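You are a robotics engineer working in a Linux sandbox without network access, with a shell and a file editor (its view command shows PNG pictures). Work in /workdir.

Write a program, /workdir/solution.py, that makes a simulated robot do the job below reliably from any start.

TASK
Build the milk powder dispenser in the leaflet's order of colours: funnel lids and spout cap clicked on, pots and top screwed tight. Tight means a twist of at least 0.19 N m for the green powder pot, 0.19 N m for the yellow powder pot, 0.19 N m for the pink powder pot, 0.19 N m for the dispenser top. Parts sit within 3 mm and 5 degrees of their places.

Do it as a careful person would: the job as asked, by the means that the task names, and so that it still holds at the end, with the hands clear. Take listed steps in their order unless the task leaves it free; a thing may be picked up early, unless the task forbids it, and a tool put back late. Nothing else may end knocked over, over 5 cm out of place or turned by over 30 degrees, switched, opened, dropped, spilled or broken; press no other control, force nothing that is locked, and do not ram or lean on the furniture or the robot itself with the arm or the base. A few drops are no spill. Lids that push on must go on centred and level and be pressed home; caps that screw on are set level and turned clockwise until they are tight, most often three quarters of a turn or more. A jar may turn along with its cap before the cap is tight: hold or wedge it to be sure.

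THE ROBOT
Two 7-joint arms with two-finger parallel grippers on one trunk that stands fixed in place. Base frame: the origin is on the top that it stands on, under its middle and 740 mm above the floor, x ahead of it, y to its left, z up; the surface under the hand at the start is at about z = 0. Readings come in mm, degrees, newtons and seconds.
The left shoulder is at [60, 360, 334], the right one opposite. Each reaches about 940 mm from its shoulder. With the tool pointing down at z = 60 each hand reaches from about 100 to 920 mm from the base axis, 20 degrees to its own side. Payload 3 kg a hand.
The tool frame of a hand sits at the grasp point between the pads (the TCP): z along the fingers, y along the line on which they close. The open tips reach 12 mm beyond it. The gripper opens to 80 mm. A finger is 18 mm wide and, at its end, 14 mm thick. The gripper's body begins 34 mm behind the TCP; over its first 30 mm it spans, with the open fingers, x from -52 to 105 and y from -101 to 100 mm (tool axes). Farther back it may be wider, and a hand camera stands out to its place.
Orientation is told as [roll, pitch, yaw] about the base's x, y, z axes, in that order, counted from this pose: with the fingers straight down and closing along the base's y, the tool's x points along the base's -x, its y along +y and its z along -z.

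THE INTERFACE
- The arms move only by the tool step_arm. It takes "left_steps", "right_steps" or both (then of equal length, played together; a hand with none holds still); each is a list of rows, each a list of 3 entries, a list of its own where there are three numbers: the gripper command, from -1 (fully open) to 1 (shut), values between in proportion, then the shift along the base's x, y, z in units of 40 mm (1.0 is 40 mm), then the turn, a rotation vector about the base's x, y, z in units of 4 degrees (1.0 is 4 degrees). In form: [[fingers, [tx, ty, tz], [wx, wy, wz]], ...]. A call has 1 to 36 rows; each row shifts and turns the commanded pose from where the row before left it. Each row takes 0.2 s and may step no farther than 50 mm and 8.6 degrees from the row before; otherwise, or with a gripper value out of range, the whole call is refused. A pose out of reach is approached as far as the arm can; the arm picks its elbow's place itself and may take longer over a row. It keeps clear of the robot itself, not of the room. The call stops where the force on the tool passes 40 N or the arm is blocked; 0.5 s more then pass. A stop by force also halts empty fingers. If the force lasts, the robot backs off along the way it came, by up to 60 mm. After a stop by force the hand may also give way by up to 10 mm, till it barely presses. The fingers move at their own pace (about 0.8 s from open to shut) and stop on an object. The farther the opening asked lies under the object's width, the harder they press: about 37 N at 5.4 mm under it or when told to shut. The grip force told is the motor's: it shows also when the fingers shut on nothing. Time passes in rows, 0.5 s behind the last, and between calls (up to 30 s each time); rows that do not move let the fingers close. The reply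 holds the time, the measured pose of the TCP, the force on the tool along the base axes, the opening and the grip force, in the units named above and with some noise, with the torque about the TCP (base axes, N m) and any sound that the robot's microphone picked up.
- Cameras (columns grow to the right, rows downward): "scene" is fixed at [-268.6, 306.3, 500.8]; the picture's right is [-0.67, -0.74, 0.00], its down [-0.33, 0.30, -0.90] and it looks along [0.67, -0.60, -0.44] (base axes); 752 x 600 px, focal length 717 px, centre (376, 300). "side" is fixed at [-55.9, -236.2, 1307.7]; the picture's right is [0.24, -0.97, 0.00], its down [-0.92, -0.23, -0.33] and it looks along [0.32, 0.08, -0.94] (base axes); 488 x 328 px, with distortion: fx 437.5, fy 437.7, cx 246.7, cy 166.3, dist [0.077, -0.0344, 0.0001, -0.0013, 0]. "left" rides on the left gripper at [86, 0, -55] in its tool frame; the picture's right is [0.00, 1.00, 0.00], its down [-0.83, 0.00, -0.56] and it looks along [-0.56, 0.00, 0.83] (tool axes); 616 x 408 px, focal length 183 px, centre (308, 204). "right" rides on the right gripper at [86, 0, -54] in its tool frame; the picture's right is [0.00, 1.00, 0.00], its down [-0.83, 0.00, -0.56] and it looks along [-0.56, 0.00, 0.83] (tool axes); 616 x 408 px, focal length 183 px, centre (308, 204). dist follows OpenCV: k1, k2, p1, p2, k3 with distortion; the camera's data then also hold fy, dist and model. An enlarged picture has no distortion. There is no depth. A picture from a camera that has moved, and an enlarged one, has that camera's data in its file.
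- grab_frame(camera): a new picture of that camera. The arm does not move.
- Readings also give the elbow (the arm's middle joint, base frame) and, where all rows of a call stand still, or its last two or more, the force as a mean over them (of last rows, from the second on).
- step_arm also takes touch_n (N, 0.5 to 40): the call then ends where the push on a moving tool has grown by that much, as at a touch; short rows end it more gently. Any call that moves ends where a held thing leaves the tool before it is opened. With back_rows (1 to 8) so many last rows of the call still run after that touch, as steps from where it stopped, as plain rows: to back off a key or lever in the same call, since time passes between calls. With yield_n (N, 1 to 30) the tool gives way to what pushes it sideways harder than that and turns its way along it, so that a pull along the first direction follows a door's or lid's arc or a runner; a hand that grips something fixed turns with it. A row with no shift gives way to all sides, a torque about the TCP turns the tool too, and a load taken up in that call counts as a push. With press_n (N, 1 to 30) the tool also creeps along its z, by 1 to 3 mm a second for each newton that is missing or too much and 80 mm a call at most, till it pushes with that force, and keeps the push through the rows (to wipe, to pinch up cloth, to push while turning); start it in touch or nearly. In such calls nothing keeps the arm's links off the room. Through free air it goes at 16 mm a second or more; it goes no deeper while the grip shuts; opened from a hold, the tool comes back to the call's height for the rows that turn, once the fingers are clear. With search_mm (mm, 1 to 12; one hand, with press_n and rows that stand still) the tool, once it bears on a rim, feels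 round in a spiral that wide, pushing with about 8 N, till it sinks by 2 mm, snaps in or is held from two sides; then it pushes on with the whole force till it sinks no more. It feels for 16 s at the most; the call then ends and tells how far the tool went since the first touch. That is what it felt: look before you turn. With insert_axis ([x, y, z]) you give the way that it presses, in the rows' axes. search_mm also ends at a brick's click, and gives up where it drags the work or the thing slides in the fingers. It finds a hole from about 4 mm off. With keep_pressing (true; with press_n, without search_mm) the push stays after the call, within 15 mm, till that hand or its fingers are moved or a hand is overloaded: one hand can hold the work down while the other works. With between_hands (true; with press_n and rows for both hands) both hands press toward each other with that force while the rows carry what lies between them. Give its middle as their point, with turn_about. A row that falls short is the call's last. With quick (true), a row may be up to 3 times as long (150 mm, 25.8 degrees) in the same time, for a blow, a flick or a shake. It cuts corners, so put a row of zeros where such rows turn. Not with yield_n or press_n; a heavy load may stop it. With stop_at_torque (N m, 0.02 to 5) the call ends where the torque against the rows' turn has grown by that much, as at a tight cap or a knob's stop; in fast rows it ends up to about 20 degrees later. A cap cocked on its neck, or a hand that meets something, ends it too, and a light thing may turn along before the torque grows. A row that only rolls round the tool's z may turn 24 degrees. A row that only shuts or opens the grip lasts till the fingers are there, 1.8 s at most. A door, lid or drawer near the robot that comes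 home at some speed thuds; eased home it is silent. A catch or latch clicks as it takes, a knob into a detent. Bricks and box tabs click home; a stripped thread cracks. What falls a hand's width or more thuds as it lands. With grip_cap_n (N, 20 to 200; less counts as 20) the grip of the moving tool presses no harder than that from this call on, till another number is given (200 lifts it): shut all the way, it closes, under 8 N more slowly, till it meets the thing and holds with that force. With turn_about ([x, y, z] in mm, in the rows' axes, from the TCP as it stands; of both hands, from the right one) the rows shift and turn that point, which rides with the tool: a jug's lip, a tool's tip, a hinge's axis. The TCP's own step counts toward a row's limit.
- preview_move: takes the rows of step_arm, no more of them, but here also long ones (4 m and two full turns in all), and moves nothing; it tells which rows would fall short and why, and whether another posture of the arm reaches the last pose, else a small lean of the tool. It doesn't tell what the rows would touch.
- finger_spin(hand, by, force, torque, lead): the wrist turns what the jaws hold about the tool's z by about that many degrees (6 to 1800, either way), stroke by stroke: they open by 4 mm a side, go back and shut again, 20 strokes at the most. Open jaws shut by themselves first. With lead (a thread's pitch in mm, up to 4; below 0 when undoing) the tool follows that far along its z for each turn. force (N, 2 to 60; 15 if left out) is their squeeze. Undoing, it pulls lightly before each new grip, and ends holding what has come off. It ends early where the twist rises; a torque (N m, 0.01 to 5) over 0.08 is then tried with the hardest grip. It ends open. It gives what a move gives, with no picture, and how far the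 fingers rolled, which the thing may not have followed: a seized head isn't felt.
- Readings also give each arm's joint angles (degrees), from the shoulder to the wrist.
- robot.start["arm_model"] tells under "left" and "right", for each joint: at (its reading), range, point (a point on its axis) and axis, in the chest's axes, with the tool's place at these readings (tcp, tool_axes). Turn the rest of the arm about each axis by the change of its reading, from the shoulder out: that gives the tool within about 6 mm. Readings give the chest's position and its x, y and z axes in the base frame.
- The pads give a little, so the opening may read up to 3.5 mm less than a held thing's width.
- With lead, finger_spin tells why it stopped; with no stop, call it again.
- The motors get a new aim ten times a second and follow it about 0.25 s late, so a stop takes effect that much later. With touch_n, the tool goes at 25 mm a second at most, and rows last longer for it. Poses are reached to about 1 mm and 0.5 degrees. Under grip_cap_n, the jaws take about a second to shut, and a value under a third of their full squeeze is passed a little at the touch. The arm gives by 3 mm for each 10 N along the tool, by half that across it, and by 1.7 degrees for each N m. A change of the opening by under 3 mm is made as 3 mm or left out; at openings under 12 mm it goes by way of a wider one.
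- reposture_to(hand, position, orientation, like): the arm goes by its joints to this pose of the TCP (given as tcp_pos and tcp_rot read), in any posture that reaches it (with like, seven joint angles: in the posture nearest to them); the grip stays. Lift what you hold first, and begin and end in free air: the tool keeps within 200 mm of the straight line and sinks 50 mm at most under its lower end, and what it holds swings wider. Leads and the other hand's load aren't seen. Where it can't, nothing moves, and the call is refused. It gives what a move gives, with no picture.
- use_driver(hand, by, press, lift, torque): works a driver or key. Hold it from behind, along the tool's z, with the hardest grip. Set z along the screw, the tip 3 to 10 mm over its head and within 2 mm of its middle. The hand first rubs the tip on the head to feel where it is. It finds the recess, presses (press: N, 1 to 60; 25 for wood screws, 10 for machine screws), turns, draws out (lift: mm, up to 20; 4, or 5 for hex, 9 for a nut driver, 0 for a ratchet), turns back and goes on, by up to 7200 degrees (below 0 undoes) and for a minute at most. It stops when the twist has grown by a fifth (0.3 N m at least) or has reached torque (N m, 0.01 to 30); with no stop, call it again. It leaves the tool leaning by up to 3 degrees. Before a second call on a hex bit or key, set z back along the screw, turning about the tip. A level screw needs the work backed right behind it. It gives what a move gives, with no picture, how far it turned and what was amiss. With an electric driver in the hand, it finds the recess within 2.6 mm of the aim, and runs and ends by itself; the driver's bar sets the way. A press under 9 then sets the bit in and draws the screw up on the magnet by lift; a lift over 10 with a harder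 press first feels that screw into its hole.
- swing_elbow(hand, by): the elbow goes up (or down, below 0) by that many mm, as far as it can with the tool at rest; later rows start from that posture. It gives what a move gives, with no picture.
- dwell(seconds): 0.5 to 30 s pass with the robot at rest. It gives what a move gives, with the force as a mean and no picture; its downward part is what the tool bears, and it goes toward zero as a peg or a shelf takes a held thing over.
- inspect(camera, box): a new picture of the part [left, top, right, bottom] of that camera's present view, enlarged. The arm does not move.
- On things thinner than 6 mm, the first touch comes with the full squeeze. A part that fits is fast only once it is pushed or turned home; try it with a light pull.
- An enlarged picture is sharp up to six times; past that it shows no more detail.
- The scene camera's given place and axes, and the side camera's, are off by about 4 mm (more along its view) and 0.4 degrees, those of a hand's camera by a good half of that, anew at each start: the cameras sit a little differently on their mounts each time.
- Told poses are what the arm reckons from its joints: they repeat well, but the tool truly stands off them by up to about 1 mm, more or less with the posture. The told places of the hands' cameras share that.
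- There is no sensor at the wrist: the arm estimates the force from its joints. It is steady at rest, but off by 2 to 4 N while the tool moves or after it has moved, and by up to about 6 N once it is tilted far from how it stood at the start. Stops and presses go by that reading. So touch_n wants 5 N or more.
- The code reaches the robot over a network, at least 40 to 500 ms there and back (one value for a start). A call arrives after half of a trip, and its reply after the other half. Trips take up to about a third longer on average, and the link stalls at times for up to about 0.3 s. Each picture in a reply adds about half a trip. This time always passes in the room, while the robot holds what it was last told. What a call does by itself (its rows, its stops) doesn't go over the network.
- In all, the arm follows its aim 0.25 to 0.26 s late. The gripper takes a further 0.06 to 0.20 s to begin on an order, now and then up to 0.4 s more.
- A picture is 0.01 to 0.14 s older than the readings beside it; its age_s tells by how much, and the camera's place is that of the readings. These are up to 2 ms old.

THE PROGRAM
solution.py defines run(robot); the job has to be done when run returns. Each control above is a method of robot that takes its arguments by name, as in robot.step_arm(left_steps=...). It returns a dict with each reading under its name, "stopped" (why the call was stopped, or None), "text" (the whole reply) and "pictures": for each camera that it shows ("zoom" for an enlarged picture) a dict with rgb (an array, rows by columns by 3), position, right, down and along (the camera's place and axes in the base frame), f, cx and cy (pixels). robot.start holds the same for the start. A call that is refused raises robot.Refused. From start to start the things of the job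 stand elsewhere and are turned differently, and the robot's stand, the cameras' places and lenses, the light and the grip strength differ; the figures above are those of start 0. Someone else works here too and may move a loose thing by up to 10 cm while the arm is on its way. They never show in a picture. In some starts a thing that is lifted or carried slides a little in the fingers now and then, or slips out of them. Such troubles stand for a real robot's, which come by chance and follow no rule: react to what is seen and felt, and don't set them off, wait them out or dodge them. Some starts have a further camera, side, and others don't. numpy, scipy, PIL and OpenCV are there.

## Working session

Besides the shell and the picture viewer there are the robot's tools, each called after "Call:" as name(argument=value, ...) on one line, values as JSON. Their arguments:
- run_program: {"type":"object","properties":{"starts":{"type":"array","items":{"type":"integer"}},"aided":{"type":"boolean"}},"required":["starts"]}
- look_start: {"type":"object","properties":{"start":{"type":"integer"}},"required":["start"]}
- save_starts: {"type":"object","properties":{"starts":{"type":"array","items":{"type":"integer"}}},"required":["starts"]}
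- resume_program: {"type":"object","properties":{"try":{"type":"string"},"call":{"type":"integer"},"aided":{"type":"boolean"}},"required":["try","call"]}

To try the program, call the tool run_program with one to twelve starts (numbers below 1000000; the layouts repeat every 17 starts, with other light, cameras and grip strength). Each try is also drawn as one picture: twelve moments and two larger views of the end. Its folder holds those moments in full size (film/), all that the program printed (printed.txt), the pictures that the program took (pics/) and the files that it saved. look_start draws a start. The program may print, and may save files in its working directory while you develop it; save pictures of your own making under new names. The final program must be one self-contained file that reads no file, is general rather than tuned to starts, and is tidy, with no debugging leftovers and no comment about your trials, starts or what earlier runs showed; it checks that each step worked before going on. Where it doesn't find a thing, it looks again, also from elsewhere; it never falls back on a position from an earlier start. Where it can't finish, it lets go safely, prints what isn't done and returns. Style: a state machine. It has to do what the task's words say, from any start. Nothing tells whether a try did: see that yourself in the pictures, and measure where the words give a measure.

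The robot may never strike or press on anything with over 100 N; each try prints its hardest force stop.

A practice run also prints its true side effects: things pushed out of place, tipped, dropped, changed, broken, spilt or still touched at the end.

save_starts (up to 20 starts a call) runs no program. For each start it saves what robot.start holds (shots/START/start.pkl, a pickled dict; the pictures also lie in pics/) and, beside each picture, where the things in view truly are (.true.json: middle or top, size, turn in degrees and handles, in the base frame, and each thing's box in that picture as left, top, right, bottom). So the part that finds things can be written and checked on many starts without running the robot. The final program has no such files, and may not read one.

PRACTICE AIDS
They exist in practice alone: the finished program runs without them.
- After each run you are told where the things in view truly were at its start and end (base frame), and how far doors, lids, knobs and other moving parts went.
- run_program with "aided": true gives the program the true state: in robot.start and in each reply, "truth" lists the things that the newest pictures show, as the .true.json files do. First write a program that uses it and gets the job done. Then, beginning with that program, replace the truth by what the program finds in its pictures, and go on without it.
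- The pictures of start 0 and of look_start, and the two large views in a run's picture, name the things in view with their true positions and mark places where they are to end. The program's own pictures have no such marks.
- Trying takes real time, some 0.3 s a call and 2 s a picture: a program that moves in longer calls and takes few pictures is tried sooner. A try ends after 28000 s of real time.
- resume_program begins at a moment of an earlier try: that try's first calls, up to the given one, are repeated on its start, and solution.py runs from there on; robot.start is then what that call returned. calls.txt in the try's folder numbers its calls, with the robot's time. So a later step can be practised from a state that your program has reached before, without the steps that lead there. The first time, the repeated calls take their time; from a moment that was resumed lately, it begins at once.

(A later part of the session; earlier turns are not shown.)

View /workdir/runs/034_start63/film.png

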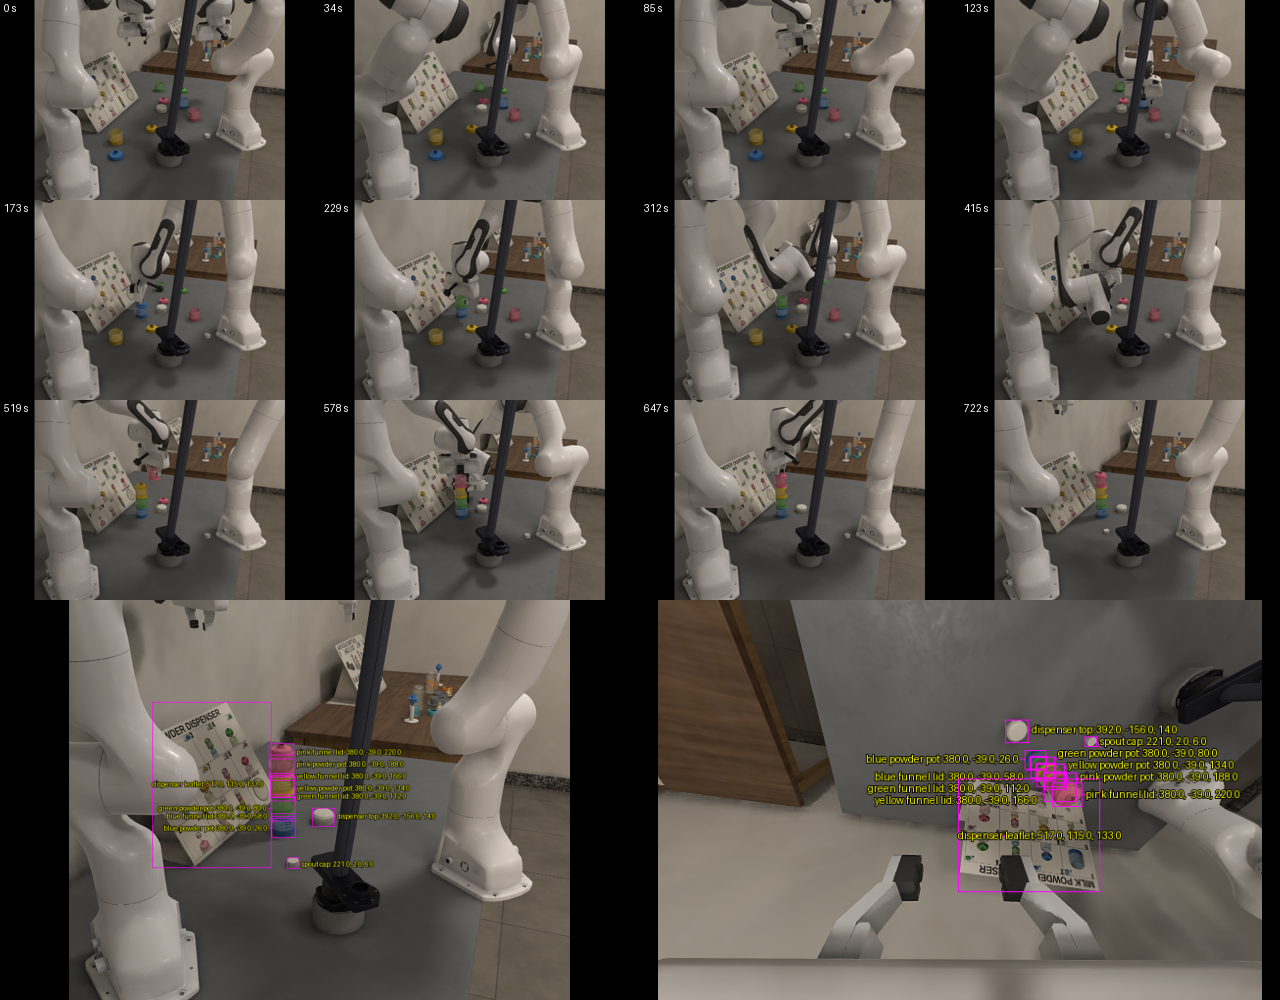

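```bash
cd /workdir; ls; ls src tmp | head -100; wc -l src/*.py; cat src/60_job.py
```

```text
pics
runs
shots
solution.py
src
start0
tmp
src:
00_head.py
10_arm.py
15_parts.py
20_room.py
30_rig.py
40_plan.py
45_view.py
50_eyes.py
60_job.py

tmp:
build.sh
build_truth.sh
carry.py
colstat.py
core.py
d1.py
d2.py
dev.py
devlib.py
diag.py
diag2.py
e1.py
e10.py
e11.py
e12.py
e13.py
e14.py
e15.py
e16.py
e17.py
e18.py
e19.py
e2.py
e3.py
e4.py
e5.py
e6.py
e7.py
e8.py
e9.py
ed1.py
ed2.py
ed3.py
ed4.py
eyes_truth.py
hyp.py
kin.py
m.png
m12.png
m6.png
m9.png
mapview.py
mk_resume.py
mock.py
mock1.py
mockA.txt
model.py
mont.py
offl.py
prof.py
prof2.py
prof_now.py
profopt.py
rzmap.py
sheet.py
sheet_left.png
sheet_right.png
sheet_scene.png
sheet_side.png
shots.py
src_018b
src_021
src_028
state.py
stats.py
sub.py
t1.py
t2.py
t3.py
t4.py
t5.py
t_57.py
t_caps.py
t_card.py
t_foot.py
t_geo.py
t_hand.py
t_hole.py
t_k2.py
t_kin.py
t_leaf.py
t_ov.py
t_self.py
t_sq.py
t_trk.py
t_wall.py
t_wall2.py
t_x.py
  103 src/00_head.py
  151 src/10_arm.py
  188 src/15_parts.py
  173 src/20_room.py
  107 src/30_rig.py
  310 src/40_plan.py
  149 src/45_view.py
  265 src/50_eyes.py
  574 src/60_job.py
 2020 total


# ----------------------------------------------------------------------- job

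TWIST_AIMED = 0.42
EASY_GRASP = 2.0
TRIES = 10
LOOKOUTS = (("right", (400, -330), 0), ("left", (350, 90), 0), ("left", (350, 90), -150), ("right", (400, -330), 120),
            ("left", (280, 200), 180), ("right", (280, -150), 180), ("right", (350, -400), -90), ("left", (300, 150), 90),
            ("left", (400, -100), -60), ("right", (300, -50), 45))


class Job:
    """The state machine. Each state does one thing, checks it and names the next state."""

    def __init__(self, robot):
        self.rig = Rig(robot)
        self.table = Table()
        self.plan = Planner(self.rig, self.table)
        self.eyes = Eyes(self.rig, self.table)
        self.steps = list(self.table.parts)
        self.fast = []
        self.uncalibrated = list(self.rig.arms)
        self.arm = self.rig.arms[0]
        self.way = self.cargo = self.spot = self.site = None
        self.shunned = []
        self.retreat = []
        self.thread_left = 0.0
        self.offered = False
        self.rounds, self.troubles, self.misses = Counter(), Counter(), Counter()

    @property
    def part(self):
        """The part that is being worked on."""
        return self.steps[len(self.fast)]

    def run(self):
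        state, endings = self.take_stand, iter((self.give_up, self.give_up, self.abandon))
        while state:
            try:
                state = state()
            except Exception as trouble:
                print(f"{state.__name__}: {trouble}")
                isinstance(trouble, Trouble) or print(__import__("traceback").format_exc())  # dev
                self.troubles[len(self.fast)] += 1
                state = self.recover if self.troubles[len(self.fast)] <= TRIES else next(endings, None)
        undone = [part.name for part in self.steps if part not in self.fast]
        print("Not done: " + ", ".join(undone) if undone else "The dispenser is built.")

    # -- shared moves

    def make_way(self, arm, needed):
        """Takes an arm out of a space that is given as balls."""
        if gap_between(arm.all_balls(), needed) < 70:
            scene = self.plan.scene(arm, floor=TRAVEL_FLOOR)
            any(self.rig.travel(scene, away) for away in self.plan.ways_out(arm, needed))

    def go(self, ways):
        """Has the other arm make way, then travels to the start of the first way that there is a route to."""
        for way in ways[:1] + ways[1:40:8]:
            arm, other = way.arm, self.rig.other(way.arm)
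            postures = np.array([*np.linspace(arm.joints, way.path[0], 5)[1:], *way.path[::3]])
            self.make_way(other, np.concatenate(arm.all_balls(postures)))
            if gap_between(arm.all_balls(way.path), other.all_balls()).min() < 10:
                continue
            if self.rig.travel(self.plan.scene(arm, floor=TRAVEL_FLOOR), way.path[0]):
                self.way = way
                return arm
        raise Trouble("there is no free way for the arm")

    def go_empty(self, ways, part):
        """Opens the fingers for this part first."""
        opening = part.gripped_like(ways[0].axes).opening
        ways = [way for way in ways if part.by_ends(way.axes) == part.by_ends(ways[0].axes)]
        for arm in self.rig.arms:
            if any(way.arm is arm for way in ways[:40]) and abs(arm.opening - opening) > 1:
                self.rig.grip(arm, opening)
        self.arm = self.go(ways)

    def reach_down(self, part, pos, axes):
        """Brings the open fingers round a part, by touch for the last stretch."""
        arm = self.arm
        self.rig.move(arm, pos + back_off(axes) * (part.posts()[-1][3] + 20 - pos[2]) / HOVER, axes)
        if self.rig.move(arm, pos, axes, pace=5.0, touch_n=9.0, may_stop=True):
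            raise Trouble(f"the fingers met something over the {part.name}")
        self.rig.settle(arm, pos, axes, within=0.7)

    def shut(self, arm, kind):
        """Shuts the fingers on a part of that kind."""
        self.rig.grip(arm, 0.0, grip_cap_n=kind.squeeze)
        if abs(arm.width - kind.grip_width) > 5:
            raise Trouble(f"the {arm.name} fingers shut to {arm.width} mm, not {kind.grip_width}")

    def attach(self, part, foot, up, like):
        """Notes that the working hand holds a part that lies so."""
        arm = self.arm
        self.table.grip = Grip(part, (foot - arm.pos) @ arm.axes, up @ arm.axes, like)
        arm.load = self.table.grip.balls()

    def take(self, part):
        """Grips a part; the fingers square up one that lies askew between them."""
        axes, up = self.arm.axes, part.up
        if part.tipped:
            up = unit(axes @ (up @ axes * ([0, 1, 0] if part.by_ends(axes) else [1, 0, 1])))
        self.shut(self.arm, part.gripped_like(axes))
        self.attach(part, part.middle - up * part.kind.height / 2, up, part.gripped_like(axes))

    def check_grip(self, fresh=False):
        part = self.table.held
        if abs(self.arm.width - self.table.grip.like.grip_width) > 5 or not (part.tipped or self.eyes.in_hand(self.arm, fresh)):
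            raise Trouble(f"the {part.name} is not in the fingers as it was")

    def held_foot(self):
        return self.arm.pos + self.arm.axes @ self.table.grip.foot

    def let_go(self):
        grip = self.table.grip
        self.table.place(grip.part, self.held_foot())
        self.arm.load, self.table.grip = NO_LOAD, None
        self.rig.grip(self.arm, grip.like.opening)

    def ease(self):
        """Takes the push off, so that the hand stays put when it opens."""
        self.rig.step(self.arm, rows=5, press_n=2.0)

    def lower(self, depth):
        """Gently down, until it touches."""
        self.rig.step(self.arm, -depth * UP, pace=1.0, touch_n=6.0, may_stop=True)

    def set_down(self):
        """Lowers what is held until it stands on the table, and lets go."""
        height = lambda: self.held_foot()[2] - self.table.held.foot
        if height() > 12:
            self.rig.step(self.arm, (10 - height()) * UP, pace=5.0, touch_n=9.0, may_stop=True)
        self.lower(max(height(), 0.0) + 6)
        self.let_go()

    def release_hold(self):
        """The holder opens and goes back the way it came."""
        holder = self.rig.other(self.arm)
        self.rig.grip(holder, 80.0)
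        while self.retreat:
            joints = self.retreat.pop()
            try:
                self.rig.move(holder, *holder.tool(joints), pace=12.0)
            except Trouble:
                self.rig.reposture(holder, holder.joints, joints)

    def fittings(self, arm):
        seat = self.table.seat_of(self.part)
        return self.plan.fittings(arm, self.part, seat.xy, seat.foot + self.part.kind.lands)

    def ranked(self, ways):
        """Ways of both arms to handle the next part, best first. A flipped wrist would tilt it on its way."""
        flipped = lambda way: abs(way.path[0, 4]) > 110
        return sorted(ways, key=lambda way: 0.5 * self.plan.cramp(way.arm, self.part, self.site) + 6 * flipped(way) - way.score)

    def shifts(self, part, takers, needed=-np.inf):
        """Ways with more than the needed score to fetch a part for a better spot, which is noted."""
        for ways in self.plan.any_grasps(part)[:4]:
            if ways[0].score > needed:
                self.spot = self.plan.better_spot(ways[0].arm, part, lean_of(ways[0].axes), takers, self.cargo)
                if self.spot is not None:
                    return ways
        return []

    def shun(self, xy):
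        """Has the stack's place chosen anew, and not here."""
        self.shunned, self.site = [*self.shunned[-2:], xy], None

    # -- states that look

    def take_stand(self):
        for arm in self.rig.arms:
            self.rig.step(arm, (LOOKOUT_HEIGHT - arm.pos[2]) * UP, pace=35.0)
        for arm, (_, xy, _) in zip(self.rig.arms, LOOKOUTS):
            self.rig.move(arm, at(xy, LOOKOUT_HEIGHT), tool_axes(0.0), pace=35.0)
        return self.read_leaflet

    def read_leaflet(self):
        for turn in (0.0, 40.0, -80.0):
            for arm in self.rig.arms if turn else ():
                self.rig.step(arm, turn=turn * UP, spin=20.0)
            order = self.eyes.read_leaflet()
            if order:
                self.steps[:8] = [self.table.part(kind, colour) for colour in order for kind in (POT, LID)]
                self.table.stack, self.fast = self.steps[:1], self.steps[:1]
                return self.decide
        raise Trouble("the leaflet cannot be read")

    def search(self):
        for name, xy, yaw in LOOKOUTS:
            ways = self.plan.lookouts(self.rig.arms[name == "left"], xy, yaw)
            if ways:
                self.eyes.scan(self.go(ways))
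            if not self.table.lost():
                return self.decide
        for part in self.table.lost():
            self.table.lose(part)
        raise Trouble("not found: " + ", ".join(part.name for part in self.table.lost()))

    def calibrate(self):
        """Looks at one part from three sides, to learn where the hand's camera truly sits."""
        arm = self.uncalibrated[0]
        marks = [part for part in self.table.parts if part.kind in (POT, LID) and not part.fallen]
        marks.sort(key=lambda part: abs(norm(part.xy - arm.shoulder[:2]) - 480))
        for needed, part in product((8, -np.inf), np.roll(marks, -(self.troubles[len(self.fast)] % 3))):
            ways = self.plan.rolls(arm, part)
            if ways and ways[0].score > needed:
                self.go(ways)
                self.eyes.scan(arm)
                break
        else:
            raise Trouble(f"there is no room to turn the {arm.name} hand over a part")
        if part.xy is None or norm(part.xy - arm.pos[:2]) > 25:
            return self.decide
        sightings = []
        for turn in (0.0, -90.0, -90.0):
            if turn:
                self.rig.step(arm, turn=turn * UP, spin=20.0)
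            sightings.append((self.eyes.measure(arm, part, depth=10.0), arm.axes))
        if any(foot is None for foot, _ in sightings) or not self.eyes.calibrate(arm, sightings):
            raise Trouble(f"the looks at the {part.name} disagree")
        self.uncalibrated.remove(arm)
        return self.decide

    def decide(self):
        table = self.table
        self.rounds[len(self.fast)] += 1
        if self.rounds[len(self.fast)] > 8 * TRIES:
            raise Trouble("the work does not get on")
        if table.leaflet is None:
            return self.take_stand
        if table.lost():
            return self.search
        if self.uncalibrated:
            return self.calibrate
        if table.held and table.held.tipped:
            return self.turn_over if table.held.inverted and not self.offered else self.stand_up
        if table.held:
            return self.carry if self.spot is None else self.put_down
        if any(part.tipped for part in table.parts):
            return self.approach_tipped
        if len(self.fast) == len(self.steps):
            return self.finish
        if self.site is None or norm(table.stack[0].xy - self.site) > 25:
            return self.choose_site
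        return self.regrip if self.part in table.stack else self.approach

    # -- states that fetch

    def choose_site(self):
        """Picks where the stack shall stand, and goes to fetch it if that is elsewhere."""
        top, plan = self.table.stack[-1], self.plan
        self.site = self.spot = plan.site(self.steps, self.shunned)
        if norm(self.site - top.xy) < 25:
            return self.decide
        options = [plan.grasps(arm, top, lean=lean) for lean in (0.0, *LEANS) for arm in self.rig.arms
                   if plan.grasps(arm, top, self.site, lean)]
        ways = max(filter(None, options), default=[], key=lambda ways: ways[0].score - 0.6 * abs(lean_of(ways[0].axes)))
        if not ways:
            self.shun(self.site)
            raise Trouble(f"no hand can take the {top.name} to the chosen place")
        self.cargo = top
        self.go_empty(ways, top)
        return self.grasp

    def approach(self):
        """Goes over the next part. One that no hand can take straight to the stack is first set elsewhere."""
        part = self.part
        self.cargo, self.spot = part, None
        takers = [arm for arm in self.rig.arms if self.fittings(arm)]
        if not takers:
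            self.shun(self.table.stack[0].xy)
            raise Trouble(f"no hand can fit the {part.name} where the stack stands")
        ways = self.ranked(way for arm in takers for way in self.plan.grasps(arm, part))
        if not ways or ways[0].score < EASY_GRASP:
            ways = self.shifts(part, takers, ways[0].score + 6 if ways else -np.inf) or ways
        if not ways:
            return self.make_room
        self.go_empty(ways, part)
        return self.grasp

    def make_room(self):
        """Goes to set aside the nearest thing that keeps the hands from the wanted part."""
        for part in self.plan.obstacles(self.cargo):
            ways = self.shifts(part, self.rig.arms)
            if ways:
                self.cargo = part
                self.shun(part.xy)
                self.go_empty(ways, part)
                return self.grasp
        self.shun(self.table.stack[0].xy)
        self.table.lose(self.cargo)
        raise Trouble(f"no hand can take the {self.cargo.name} where it is")

    def grasp(self):
        arm, part, axes = self.arm, self.cargo, self.way.axes
        planned, up = part.xy, part.up
        self.eyes.scan(arm)
        if self.table.lost() or norm(part.xy - planned) > 12:
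            return self.decide
        if not self.eyes.locate(arm, part):
            self.table.place(part, None)
            raise Trouble(f"the {part.name} is not where it was")
        if part.up @ up < 0.95:
            raise Trouble(f"the {part.name} lies otherwise than it seemed")
        pos = part.grip_point(axes)
        if self.plan.scene(arm, self.table.pile(part)).hand_gap(pos, axes) < -2:
            raise Trouble(f"there is less room round the {part.name} than it seemed")
        self.reach_down(part, pos, axes)
        self.take(part)
        self.table.vacated.append(part.xy)
        self.check_grip(fresh=True)
        self.rig.step(arm, back_off(axes), pace=12.0)
        return self.decide

    def put_down(self):
        arm, part = self.arm, self.table.held
        ways = self.plan.grasps(arm, part, self.spot, nearest_lean(self.table.grip.lean))
        if not ways:
            self.spot = self.plan.spare_spot(arm)
            return self.put_down
        self.go(ways)
        self.check_grip()
        pos, axes = self.table.grip.tool_pose(at(self.spot, part.foot), self.way.axes)
        self.rig.move(arm, pos + 11 * UP, axes, pace=12.0)
        self.set_down()
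        self.rig.step(arm, back_off(arm.axes))
        return self.decide

    def carry(self):
        """Takes the part next to the stack; if it cannot be fitted there, back to the table."""
        ways = self.fittings(self.arm)
        if not ways:
            self.spot = self.plan.spare_spot(self.arm)
            return self.put_down
        self.go(ways)
        return self.set_on

    # -- states that right a part that has tipped over

    def approach_tipped(self):
        self.cargo = part = next(part for part in self.table.parts if part.tipped)
        self.offered = False
        ways = sorted((way for arm in self.rig.arms for way in self.plan.pickups(arm, part)), key=lambda way: -way.score)
        if not ways:
            return self.make_room
        self.go_empty(ways, part)
        return self.grasp

    def stand_up(self):
        """Sets a tipped part down with a leaning hand; one that lay on its side comes onto its foot."""
        arm, part = self.arm, self.table.held
        self.go(self.plan.uprightings(arm))
        self.check_grip()
        pos, axes = arm.tool(self.way.path[-1])
        self.rig.move(arm, pos + back_off(axes) / 5, axes, pace=12.0)
        self.rig.move(arm, pos, axes, pace=2.0, touch_n=6.0, may_stop=True)
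        self.let_go()
        self.table.lose(part)
        self.rig.step(arm, back_off(axes), pace=8.0)
        return self.decide

    def turn_over(self):
        """Passes an upside-down part to the other hand, which takes it by its top."""
        giver, taker, part, rig = self.arm, self.rig.other(self.arm), self.table.held, self.rig
        self.offered = True
        rig.grip(taker, part.kind.opening)
        self.go(self.plan.handovers(giver))
        self.check_grip()
        scene = self.plan.scene(taker, floor=TRAVEL_FLOOR)
        way = next((way for way in self.plan.takings(giver, giver.joints)[:12:4] if rig.travel(scene, way.path[0])), None)
        if way is None:
            raise Trouble(f"the other hand cannot reach the {part.name}")
        self.retreat.append(taker.joints)
        rig.move(taker, *taker.tool(way.path[-1]), pace=5.0, touch_n=12.0)
        self.shut(taker, part.kind)
        foot, up = self.held_foot(), giver.axes @ self.table.grip.up
        self.retreat.clear()
        self.let_go()
        self.arm, part.up = taker, UP
        self.attach(part, foot, up, part.kind)
        rig.step(giver, -STANDOFF * giver.axes[:, 2], pace=12.0)
        self.spot = self.plan.spare_spot(taker)
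        return self.put_down

    # -- states that fit

    def set_on(self):
        """Sets the part on the stack. After a miss it aims a little to one side."""
        arm, part = self.arm, self.part
        seat = self.table.seat_of(part)
        planned = seat.xy
        self.check_grip()
        if not self.eyes.locate(arm, seat) or norm(seat.xy - planned) > 12:
            self.table.place(seat, None)
            self.eyes.scan(arm)
            raise Trouble("the stack is not where it was")
        lands = seat.foot + part.kind.lands
        aside = 1.5 * (self.misses[part] > 1) * rot_z(137.0 * self.misses[part])[:, 0]
        pos, axes = self.table.grip.tool_pose(at(seat.xy, lands) + aside, self.way.axes)
        self.rig.move(arm, pos + (self.table.stack[-1].top + 8 - lands) * UP, axes, pace=12.0)
        self.rig.settle(arm, pos + 9 * UP, axes)
        self.rig.sounds.clear()
        self.lower(14.0)
        above = self.held_foot()[2] - lands
        self.eyes.note("landed", part, above + part.kind.lands)  # dev
        if above > 3.0:
            self.misses[part] += 1
            raise Trouble(f"the {part.name} sits {above:.1f} mm too high")
        if not part.kind.screws:
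            return self.click
        self.table.mount(part)
        self.thread_left = part.kind.lands - part.kind.seats
        return self.screw

    def click(self):
        arm, part = self.arm, self.part
        for force in (14.0, 30.0, 30.0):
            if not self.rig.heard("snap", "click"):
                self.rig.step(arm, rows=8, press_n=force, may_stop=True)
        self.ease()
        self.eyes.note("pressed", part, self.held_foot()[2] - self.table.seat_of(part).foot, self.rig.sounds)  # dev
        if not self.rig.heard("snap", "click"):
            self.misses[part] += 1
            raise Trouble(f"the {part.name} did not click")
        self.table.mount(part)
        self.fast.append(part)
        self.let_go()
        return self.withdraw

    def screw(self):
        """Clockwise strokes under a push run the thread down; once it is home, the stack turns along."""
        arm, part = self.arm, self.part
        for _ in range(6):
            if not self.table.held:
                self.rig.step(arm, turn=STROKE * UP, spin=20.0)
                self.take(part)
            height = arm.pos[2]
            self.rig.step(arm, turn=-STROKE * UP, press_n=12.0 if self.thread_left > 2 else 24.0)
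            self.ease()
            sunk = height - arm.pos[2]
            self.thread_left -= sunk
            self.eyes.note("stroke", part, sunk, self.rig.sounds)  # dev
            self.let_go()
            slid = part.foot + part.kind.grip_height + max(self.thread_left, 0.0) - arm.pos[2]
            if slid > 0.7:
                self.rig.step(arm, slid * UP)
            if self.thread_left < (2.0 if sunk < 1.5 else -0.5):
                return self.tighten
        raise Trouble(f"the {part.name} does not run down its thread")

    def bring_holder(self):
        """Rolls the turning hand aside and brings the other one near. Gives the lift of the stack and its way."""
        arm, holder, rolled = self.arm, self.rig.other(self.arm), 0.0
        if holder.opening < 80:
            self.rig.grip(holder, 80.0)
        for roll, lift, way in islice(self.plan.holds(arm, arm.joints, self.part), 5):
            if roll != rolled:
                self.rig.step(arm, turn=(roll - rolled) * UP, spin=20.0)
                rolled = roll
            if self.rig.travel(self.plan.scene(holder, floor=TRAVEL_FLOOR), way.path[0]):
                self.eyes.note("hold", roll, lift, way.score, way.path[0])  # dev
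                return lift, way
        self.misses[self.part] += 1
        raise Trouble("the other hand cannot reach the lid")

    def tighten(self):
        """The other hand holds the lid below and feels the twist; a low stack is lifted for it."""
        arm, holder, part, rig = self.arm, self.rig.other(self.arm), self.part, self.rig
        lift, way = self.bring_holder()
        self.take(part)
        if lift:
            self.check_grip(fresh=True)
            rig.step(arm, lift * UP, pace=10.0)
            self.check_grip()
        pos = self.held_foot() - HOLD_BELOW * UP
        for back in (STANDOFF, 0.0):
            self.retreat.append(holder.joints)
            rig.move(holder, pos - back * way.axes[:, 2], way.axes, pace=10.0)
        rig.settle(holder, pos, way.axes, within=0.7)
        self.shut(holder, POT)
        self.shut(arm, part.kind)
        rest, twist = holder.moment[2], 0.0
        for _ in range(int(TWIST_ROOM / 2)):
            rig.step(arm, turn=-2 * UP)
            twist = rest - holder.moment[2]
            self.eyes.note("twist", twist)  # dev
            if twist >= TWIST_AIMED:
                self.fast.append(part)
                break
        self.eyes.note("twisted", part, holder.width, holder.force, arm.force, rig.sounds)  # dev
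        self.release_hold()
        if lift:
            self.set_down()
        else:
            self.let_go()
        if part not in self.fast:
            raise Trouble(f"the {part.name} took a twist of only {twist:.2f} N m")
        return self.withdraw

    def regrip(self):
        """Goes back to a part that is on its thread but not yet tight, in a way that lets the other hand hold."""
        part = self.part
        ways = self.ranked(way for arm in self.rig.arms for way in self.fittings(arm)[:60:10])
        ways = list(islice((way for way in ways if any(self.plan.holds(way.arm, way.path[-1], part))), 2))
        if not ways or self.misses[part] >= 3:
            self.misses[part] = 0
            self.shun(part.xy)
            raise Trouble("both hands cannot work on the stack where it stands")
        self.go_empty(ways, part)
        if not self.eyes.locate(self.arm, part):
            self.table.place(part, None)
            raise Trouble("the stack is not where it was")
        self.reach_down(part, at(part.xy, part.foot + part.kind.grip_height), self.way.axes)
        self.take(part)
        return self.screw

    def withdraw(self):
        top = self.table.stack[-1]
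        self.rig.step(self.arm, HOVER * UP)
        if not self.eyes.locate(self.arm, top):
            self.table.place(top, None)
            raise Trouble("the stack does not stand as it should")
        return self.decide

    # -- states that end or mend

    def come_clear(self):
        """Brings both hands back to free air. A loose part stays in the hand if it is still there."""
        arm, table = self.arm, self.table
        if self.retreat:
            self.release_hold()
        if table.held and arm.width < table.grip.like.grip_width - 9:
            table.lose(table.held)
            arm.load, table.grip = NO_LOAD, None
        if table.held in table.stack and not table.held.tipped:
            self.set_down()
        if not table.held and arm.opening < 40:
            self.rig.grip(arm, 80.0)
        if table.leaflet and arm.axes[2, 2] < -0.4 and self.plan.scene(arm, floor=TRAVEL_FLOOR).hand_gap(arm.pos, arm.axes) < 0:
            self.rig.step(arm, back_off(arm.axes), pace=12.0)

    def recover(self):
        self.come_clear()
        return self.decide

    def finish(self):
        """Takes both hands well away from the stack."""
        for top, arm in product(self.table.stack[-1:], self.rig.arms):
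            if top.xy is not None:
                self.make_way(arm, balls((at(top.xy, 0), at(top.xy, top.top), 80.0)))

    def give_up(self):
        self.come_clear()
        if self.table.held and self.table.held.tipped:
            self.stand_up()
        elif self.table.held:
            self.spot = self.plan.spare_spot(self.arm)
            self.put_down()
        return self.finish

    def abandon(self):
        """Sets what is held down right where it is."""
        if self.table.held:
            self.rig.step(self.arm, (16 - self.arm.pos[2]) * UP, pace=5.0, touch_n=7.0, may_stop=True)
            self.let_go()
            self.rig.step(self.arm, -HOVER * self.arm.axes[:, 2], pace=12.0)
        return self.finish


def run(robot):
    Job(robot).run()
```

```bash
cd /workdir; cat src/00_head.py src/10_arm.py src/15_parts.py
```

```text
"""Builds the milk powder dispenser with two arms. Units: mm, degrees, N, N m."""
from collections import Counter
from dataclasses import dataclass, field, replace
from itertools import islice, product

import cv2
import numpy as np
from scipy.optimize import minimize
from scipy.spatial.transform import Rotation

UP = np.array([0.0, 0.0, 1.0])


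class Trouble(Exception):
    """A step did not work; the job looks at the table again and retries."""


class Refusal(Trouble):
    """The robot refused a call, and nothing moved."""


# ------------------------------------------------------------------ geometry

def _turn(angle, i, j):
    a = np.radians(np.asarray(angle, float))
    m = np.zeros(a.shape + (3, 3))
    m[..., 3 - i - j, 3 - i - j] = 1
    m[..., i, i] = m[..., j, j] = np.cos(a)
    m[..., j, i] = np.sin(a)
    m[..., i, j] = -np.sin(a)
    return m


def rot_x(angle):
    return _turn(angle, 1, 2)


def rot_y(angle):
    return _turn(angle, 2, 0)


def rot_z(angle):
    return _turn(angle, 0, 1)


def rot_vec(vector):
    return Rotation.from_rotvec(np.array(vector, float), degrees=True).as_matrix()


def vec_of(matrix):
    return Rotation.from_matrix(np.array(matrix)).as_rotvec(degrees=True)


def angles_of(matrix):
    """Roll, pitch and yaw."""
    yaw = np.degrees(np.arctan2(matrix[1, 0], matrix[0, 0]))
    rest = rot_z(-yaw) @ matrix
    return np.r_[np.degrees(np.arctan2([-rest[1, 2], -rest[2, 0]], [rest[1, 1], rest[0, 0]])), yaw]


def wrap(angle):
    return (np.asarray(angle) + 180.0) % 360.0 - 180.0


def norm(vector):
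    return np.linalg.norm(vector, axis=-1)


def unit(vector):
    return vector / np.maximum(norm(vector), 1e-9)[..., None]


def at(xy, z):
    return np.array([xy[0], xy[1], z], float)


TOOL_DOWN = np.diag([-1.0, 1.0, -1.0])


def tool_axes(yaw, lean=0.0):
    """Fingers down; a positive lean lowers the camera's side, 90 is level with the camera below."""
    return rot_z(yaw) @ TOOL_DOWN @ rot_y(-np.asarray(lean, float))


def lean_of(axes):
    return np.degrees(np.arctan2(-axes[2, 0], -axes[2, 2]))


def balls(*capsules):
    """Rows of x, y, z, radius that fill capsules given as (end, end, radius)."""
    rows = []
    for a, b, radius in capsules:
        count = int(np.ceil(norm(np.subtract(b, a)) / (0.9 * radius))) + 1
        rows += [[*point, radius] for point in np.linspace(a, b, count)]
    return np.array(rows, float).reshape(-1, 4)


def gap_between(a, b):
    """Least gap between each set of balls in a and the balls in b."""
    ca, cb = a[..., :3], b[..., :3]
    square = (ca * ca).sum(-1)[..., :, None] + (cb * cb).sum(-1)[..., None, :] - 2 * ca @ np.swapaxes(cb, -1, -2)
    return (np.sqrt(np.maximum(square, 0)) - a[..., :, None, 3] - b[..., None, :, 3]).min((-1, -2))


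# ---------------------------------------------------------------------- arms

LINK_TABLE = ((0, 0, 0), (0, 0, -90), (0, 316, 90), (82.5, 0, 90), (-82.5, 384, -90), (0, 0, 90), (88, 0, 90))
TOOL_LENGTH = 207.0
JOINT_SIGN = np.array([1, 1, 1, -1, 1, -1, 1])
JOINT_ZERO = np.array([0, 0, 0, 0, 0, 180.0, 180.0])
JOINT_LEVER = np.radians([600, 700, 450, 550, 280, 260, 115])

FOOT = ((0, balls(((0, 0, -310), (0, 0, -230), 76), ((0, 0, -200), (0, 0, -100), 61),
                  ((-95, 35, -300), (-95, -35, -300), 62), ((-60, 0, -270), (-60, 0, -270), 72),
                  ((0, 78, -324), (-90, 78, -324), 26), ((0, -78, -324), (-90, -78, -324), 26))),
        (1, balls(((0, -70, 0), (0, 0, 0), 60), ((0, -50, -40), (0, 0, -120), 58))))
UPPER_ARM = ((2, balls(((0, 0, 70), (0, 0, 70), 60), ((0, -50, 45), (0, -120, 0), 58), ((0, -160, 0), (0, -200, 0), 58))),
             (3, balls(((0, 0, -75), (82, 55, 0), 57), ((82, 0, 0), (82, 0, 0), 57))))
FOREARM = ((4, balls(((0, 0, 55), (-82, 75, 0), 57))),
           (5, balls(((0, 0, -260), (0, 0, -215), 56), ((0, 35, -185), (0, 72, -135), 42), ((0, 82, -105), (0, 88, -45), 38))))
WRIST = ((5, balls(((0, 45, 0), (0, 85, 0), 50))),
         (6, balls(((0, 0, -3), (44, 0, 0), 50), ((88, 40, 0), (88, -80, 0), 46))))
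PALM = balls(((13, -91, -44), (13, 91, -44), 10), ((-13, -91, -44), (-13, 91, -44), 10),
             ((0, -74, -72), (0, 74, -72), 31),
             ((14, 87, -62), (16, 85, -92), 16), ((-14, 87, -62), (-16, 85, -92), 16),
             ((14, -87, -62), (16, -85, -92), 16), ((-14, -87, -62), (-16, -85, -92), 16),
             ((-40, 7, -53), (-40, 7, -72), 14), ((-40, -7, -53), (-40, -7, -72), 14),
             ((92, 0, -62), (92, 0, -62), 21), ((40, 0, -92), (70, 0, -77), 12),
             ((18, -65, -126), (-18, -65, -126), 25), ((0, 60, -112), (0, 88, -108), 19))
FINGER = np.array([[0, 7, 4, 9.5], [0, 9, -8, 10.5], [0, 16, -24, 13]], float)
MAST = balls(((0, 0, 0), (0, 0, 30), 57), ((-10, 0, 110), (-175, 0, 880), 26), ((-190, 0, 930), (-170, 0, 1000), 110),
             ((-100, 0, 102), (-20, 0, 102), 36), ((0, 14, 100), (62, 14, 100), 17), ((0, -14, 100), (62, -14, 100), 17))
STAND_RADIUS, STAND_HEIGHT = 102.0, 150.0
NO_LOAD = np.zeros((0, 4))


def placed(local, pos, axes):
    """Balls given in a frame, in the base frame."""
    centres = pos[..., None, :] + local[:, :3] @ np.swapaxes(axes, -1, -2)
    return np.concatenate([centres, np.broadcast_to(local[:, 3:], centres.shape[:-1] + (1,))], -1)


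class Arm:
    """Kinematics, shape and last readings of one arm. The left one mirrors the right one."""

    def __init__(self, name, start):
        model = start["arm_model"][name]
        self.name = name
        self.mirror = np.array([1.0, -1.0 if name == "left" else 1.0, 1.0])
        self.shoulder = np.array(model["point"][0]) + np.array(start["chest position"])
        self.low, self.high = np.array(model["range"]).T
        self.opening = 80.0
        self.load = NO_LOAD
        self.read(start)

    def read(self, reply):
        get = lambda key: np.array(reply[f"{self.name}_{key}"], float)
        self.pos, self.joints = get("tcp_pos"), get("joint angles")
        self.axes = Rotation.from_euler("xyz", get("tcp_rot"), degrees=True).as_matrix() @ TOOL_DOWN
        self.force, self.moment, self.width = get("wrist_force"), get("moment"), float(get("grip_width"))

    def frames(self, joints):
        q = np.asarray(joints, float) * JOINT_SIGN + JOINT_ZERO
        axes = np.broadcast_to(np.diag(self.mirror), q.shape[:-1] + (3, 3))
        pos = np.broadcast_to(self.shoulder, q.shape[:-1] + (3,))
        chain = [(pos, axes)]
        for i, (a, d, twist) in enumerate(LINK_TABLE):
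            pos = pos + a * axes[..., 0]
            axes = axes @ rot_x(twist) @ rot_z(q[..., i])
            pos = pos + d * axes[..., 2]
            chain.append((pos, axes))
        return chain + [(pos + TOOL_LENGTH * axes[..., 2], axes * self.mirror)]

    def tool(self, joints):
        return self.frames(joints)[-1]

    def slack(self, joints):
        """Degrees left to the nearest joint end."""
        return np.minimum(joints - self.low, self.high - joints).min(-1)

    def postures(self, pos, axes, step=6.0, slack=3.0):
        """Joint angles that reach one tool pose, sampled along the last joint."""
        last = np.arange(self.low[6] + slack + 1, self.high[6] - slack, step)
        axes = self.mirror[:, None] * axes * self.mirror
        wrist_axes = axes @ rot_z(-last - 180) @ rot_x(-90)
        back = TOOL_LENGTH * axes[:, 2] + 88 * wrist_axes[..., 0] - (pos - self.shoulder) * self.mirror
        upper, fore = complex(-82.5, -316), complex(-82.5, 384)
        found = []
        with np.errstate(invalid="ignore"):
            bend = np.arccos((abs(upper) ** 2 + abs(fore) ** 2 - (back * back).sum(-1)) / (2 * abs(upper) * abs(fore)))
            heading = np.angle(fore) - bend
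            reach = abs(upper) * np.exp(1j * heading) - fore
            q4 = wrap(np.degrees(np.angle(upper) - heading))
            local = np.einsum("nji,nj->ni", wrist_axes, back)
            roll = np.degrees(np.arcsin(local[:, 2] / reach.real))
            for q5 in (roll, wrap(180 - roll)):
                q6 = np.degrees(np.arctan2(reach.imag, reach.real * np.cos(np.radians(q5)))
                                - np.arctan2(local[:, 1], local[:, 0]))
                lower = rot_x(90) @ rot_z(q4) @ rot_x(-90) @ rot_z(q5) @ rot_x(90) @ rot_z(q6)
                m = wrist_axes @ np.swapaxes(lower, -1, -2)
                q1 = np.degrees(np.arctan2(m[:, 1, 2], m[:, 0, 2]))
                q2 = np.degrees(np.arccos(np.clip(m[:, 2, 2], -1, 1)))
                q3 = np.degrees(np.arctan2(m[:, 2, 1], -m[:, 2, 0]))
                j6 = wrap(107 - q6) + 73
                found.append(np.stack([q1, q2, q3, -q4, q5, j6, last], -1))
                found.append(np.stack([wrap(q1 + 180), -q2, wrap(q3 + 180), -q4, q5, j6, last], -1))
            found = np.concatenate(found)
            return found[self.slack(found) >= slack]

    def jacobian(self, joints):
        """The tool's pose, and how each joint shifts it and turns it (a radian counts as 200 mm)."""
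        chain = self.frames(joints)
        pos, axes = chain[-1]
        spin = np.stack([a[..., 2] for _, a in chain[1:8]], -2) * JOINT_SIGN[:, None] * self.mirror[1]
        lever = pos[..., None, :] - np.stack([p for p, _ in chain[1:8]], -2)
        return pos, axes, np.concatenate([np.cross(spin, lever), 200 * spin], -1)

    def agility(self, joints):
        """The tool's motion to a radian of the joints, in the direction where it is least."""
        return np.linalg.svd(self.jacobian(joints)[2], compute_uv=False)[..., -1]

    def follow(self, joints, shift=(0, 0, 0), turn=(0, 0, 0)):
        """Postures along a straight move, with the least joint motion as the robot picks them."""
        joints = np.array(joints, float)
        pos0, axes0 = self.tool(joints)
        count = int(np.ceil(max(np.max(norm(shift)) / 12, norm(turn) / 8, 1)))
        path = [joints]
        for part in np.arange(1, count + 1) / count:
            for _ in range(2):
                pos, axes, jacobian = self.jacobian(joints)
                twist = np.radians(vec_of(rot_vec(part * np.array(turn)) @ axes0 @ np.swapaxes(axes, -1, -2)))
                error = np.concatenate([pos0 + part * np.array(shift) - pos, 200 * twist], -1)
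                square = np.swapaxes(jacobian, -1, -2) @ jacobian + 4 * np.eye(6)
                joints = joints + np.degrees(jacobian @ np.linalg.solve(square, error[..., None]))[..., 0]
            path.append(joints)
        return np.stack(path, -2)

    def hand_balls(self, pos, axes, opening=None, load=None):
        """Palm first, then the fingers, then what they hold."""
        finger = FINGER + [0, (self.width if opening is None else opening) / 2, 0, 0]
        local = [PALM * [*self.mirror, 1], finger, finger * [1, -1, 1, 1], self.load if load is None else load]
        return placed(np.vstack(local), pos, axes)

    def link_balls(self, joints):
        """Balls of the foot, the upper arm, the forearm and the wrist, and the tool's pose."""
        chain = self.frames(joints)
        groups = [np.concatenate([placed(local, *chain[i]) for i, local in group], -2)
                  for group in (FOOT, UPPER_ARM, FOREARM, WRIST)]
        return groups, chain[-1]

    def all_balls(self, joints=None, opening=None):
        groups, tool = self.link_balls(self.joints if joints is None else joints)
        return np.concatenate(groups + [self.hand_balls(*tool, opening)], -2)


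# --------------------------------------------------------------------- parts

@dataclass(frozen=True)
class Kind:
    """A round part. Heights count from its foot; lands and seats from the foot of the part it goes on.

    Tipped over, it is gripped at its band. The profile lists radius, height and whether that corner shows as a line."""
    name: str
    radius: float
    height: float
    grip_height: float
    grip_width: float
    opening: float
    lands: float
    seats: float
    band: float
    screws: bool
    profile: tuple

    @property
    def squeeze(self):
        """The most that the fingers may press; a lid goes oval in a hard grip."""
        return 24.0 if self.name == LID.name else 200.0

    def grip_level(self, lean):
        """A leaning hand grips higher, as the corners of its pads hang lower."""
        return self.grip_height + (10 if self.screws or self is CAP else 4) * abs(np.sin(np.radians(lean)))

    def depth(self, up):
        """How far it reaches below its middle when its axis points that way."""
        radius, height, _ = np.array(self.profile).T
        return (radius * norm(up[:2]) + (self.height / 2 - height) * up[2]).max()


POT = Kind("powder pot", 29.0, 52.0, 36.0, 57.0, 80.0, 13.4, 8.0, 22.0, True,
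           ((0, 0, 0), (26.5, 0, 1), (29, 0, 1), (29.1, 16.4, 1), (28.7, 46.3, 1), (25.6, 46.3, 1), (24.7, 52, 1), (0, 52, 0)))
LID = Kind("funnel lid", 29.0, 24.0, 30.5, 18.5, 44.0, 47.0, 46.0, 3.5, False,
           ((0, 0, 0), (26.5, 0, 1), (29, 0, 1), (29, 7, 1), (25.7, 8.5, 0), (25.5, 13.5, 0), (24.2, 15.1, 1), (9.8, 17.2, 1),
            (9.8, 23, 0), (7.9, 24, 1), (0, 24, 0)))
CAP = Kind("spout cap", 13.5, 12.0, 14.5, 26.0, 50.0, 20.0, 17.5, 6.0, False,
           ((0, 0, 0), (11, 0, 1), (13.85, 0, 1), (13.55, 10.8, 0), (12.5, 12, 1), (0, 12, 0)))
TOP = Kind("dispenser top", 29.0, 28.0, 24.0, 57.0, 80.0, 13.4, 8.0, 9.0, True,
           ((0, 0, 0), (26.5, 0, 1), (29, 0, 1), (29.1, 20, 1), (27.7, 23, 0), (25, 26.6, 0), (21.8, 27.6, 0), (15, 28, 0), (0, 28, 0)))
HUES = {"blue": -119.0, "green": 135.0, "yellow": 80.0, "pink": 15.0}


@dataclass(eq=False)
class Part:
    """Foot and top are its levels when upright. One that has fallen may lie in any way until it is seen to stand."""
    kind: Kind
    colour: str
    xy: np.ndarray = None
    foot: float = 0.0
    up: np.ndarray = field(default_factory=UP.copy)
    fallen: bool = False

    @property
    def name(self):
        return self.kind.name if self.colour == "white" else f"{self.colour} {self.kind.name}"

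    @property
    def top(self):
        return self.foot + self.kind.height

    @property
    def middle(self):
        return at(self.xy, self.foot + self.kind.depth(self.up))

    @property
    def tipped(self):
        return self.up[2] < 0.5

    @property
    def inverted(self):
        return self.up[2] < -0.5

    def by_ends(self, axes):
        """Whether fingers in these axes close along its axis."""
        return abs(self.up @ axes[:, 1]) > 0.7

    def gripped_like(self, axes):
        """A tipped lid is taken by its rim, not by its spout."""
        if self.by_ends(axes):
            return replace(self.kind, grip_width=self.kind.height, opening=self.kind.height + 22)
        return replace(LID, grip_width=54.0, opening=80.0) if self.tipped and self.kind is LID else self.kind

    def grip_point(self, axes):
        """Where a tool in these axes takes it."""
        if not self.tipped:
            return at(self.xy, self.foot + self.kind.grip_level(lean_of(axes)))
        if self.by_ends(axes):
            return self.middle - 0.95 * self.kind.radius * axes[:, 2]
        band = self.middle + (self.kind.band - self.kind.height / 2) * self.up
        return at(band, 16.5) if self.kind is CAP else band + 8 * unit(UP - axes[2, 1] * axes[:, 1])

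    def posts(self):
        """Upright cylinders that enclose the part: x, y, radius, top."""
        if self.tipped:
            radius = np.hypot(self.kind.radius, self.kind.height / 2 * norm(self.up[:2]))
            return [[*self.xy, radius, self.kind.depth(self.up) + self.kind.depth(-self.up)]]
        if self.kind is LID:
            return [[*self.xy, 29.0, self.foot + 9], [*self.xy, 25.0, self.foot + 16], [*self.xy, 11.0, self.top]]
        return [[*self.xy, self.kind.radius, self.top]]


@dataclass
class Grip:
    """How a part sits in the hand: its foot and its upward axis in the tool frame, and what it is gripped like."""
    part: Part
    foot: np.ndarray
    up: np.ndarray
    like: Kind = None

    @property
    def lean(self):
        """The lean of the hand at which the part is upright."""
        return np.degrees(np.arctan2(-self.up[0], -self.up[2])) if abs(self.up[1]) < 0.7 else 0.0

    def balls(self):
        """The part and all that hangs under it."""
        part = self.part
        size = min(12.0, part.top / 2 + 1)
        side = np.eye(3)[int(abs(self.up[1]) < 0.7)]
        across = np.array([np.cross(side, self.up), side])
        ring = rot_z(np.arange(0, 360, 45))[:, :2, 0] @ across * ((POT if part.foot else part.kind).radius - size + 1)
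        levels = np.linspace(size - 1, part.top - size + 1, int(part.top / 30) + 1) - part.foot
        return np.array([[*(self.foot + level * self.up + point), size] for level in levels for point in ring])

    def tool_pose(self, foot, axes):
        """The pose nearest to the given axes that sets the part upright with its foot there."""
        up = axes @ self.up
        swing = np.cross(up, UP)
        axes = rot_vec(unit(swing) * np.degrees(np.arctan2(norm(swing), up @ UP))) @ axes
        return foot - axes @ self.foot, axes


class Table:
    """What is known of the things on the table."""

    def __init__(self):
        self.parts = [Part(kind, colour) for colour in HUES for kind in (POT, LID)]
        self.parts += [Part(CAP, "white"), Part(TOP, "white")]
        self.stack = []
        self.vacated = []
        self.grip = None
        self.leaflet = None

    @property
    def held(self):
        return self.grip and self.grip.part

    def part(self, kind, colour):
        return next(p for p in self.parts if p.kind is kind and p.colour == colour)

    def loose(self):
        return [p for p in self.parts if p not in self.stack and p is not self.held]

    def lost(self):
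        return [p for p in self.parts if p.xy is None and p is not self.held]

    def pile(self, part):
        """What stands on one axis with this part."""
        return self.stack if part in self.stack else [part]

    def place(self, part, point):
        """Notes where a part stands, and with it all of its pile; None if that is not known."""
        for member in self.pile(part):
            member.xy = None if point is None else np.array(point[:2], float)

    def lose(self, part):
        """Notes that a part has fallen."""
        self.place(part, None)
        part.up, part.fallen = UP, len(self.pile(part)) == 1

    def seat_of(self, part):
        """The part of the stack that this one goes on."""
        return next(p for p in reversed(self.stack) if p.kind is (POT if part.kind is LID else LID) and p is not part)

    def mount(self, part):
        seat = self.seat_of(part)
        part.xy, part.foot = seat.xy, seat.foot + part.kind.seats
        self.stack.append(part)

    def posts(self, without=()):
        shown = [p for p in self.parts if p.xy is not None and p not in self.pile(self.held) and p not in without]
        return np.array([post for p in shown for post in p.posts()], float).reshape(-1, 4)
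```

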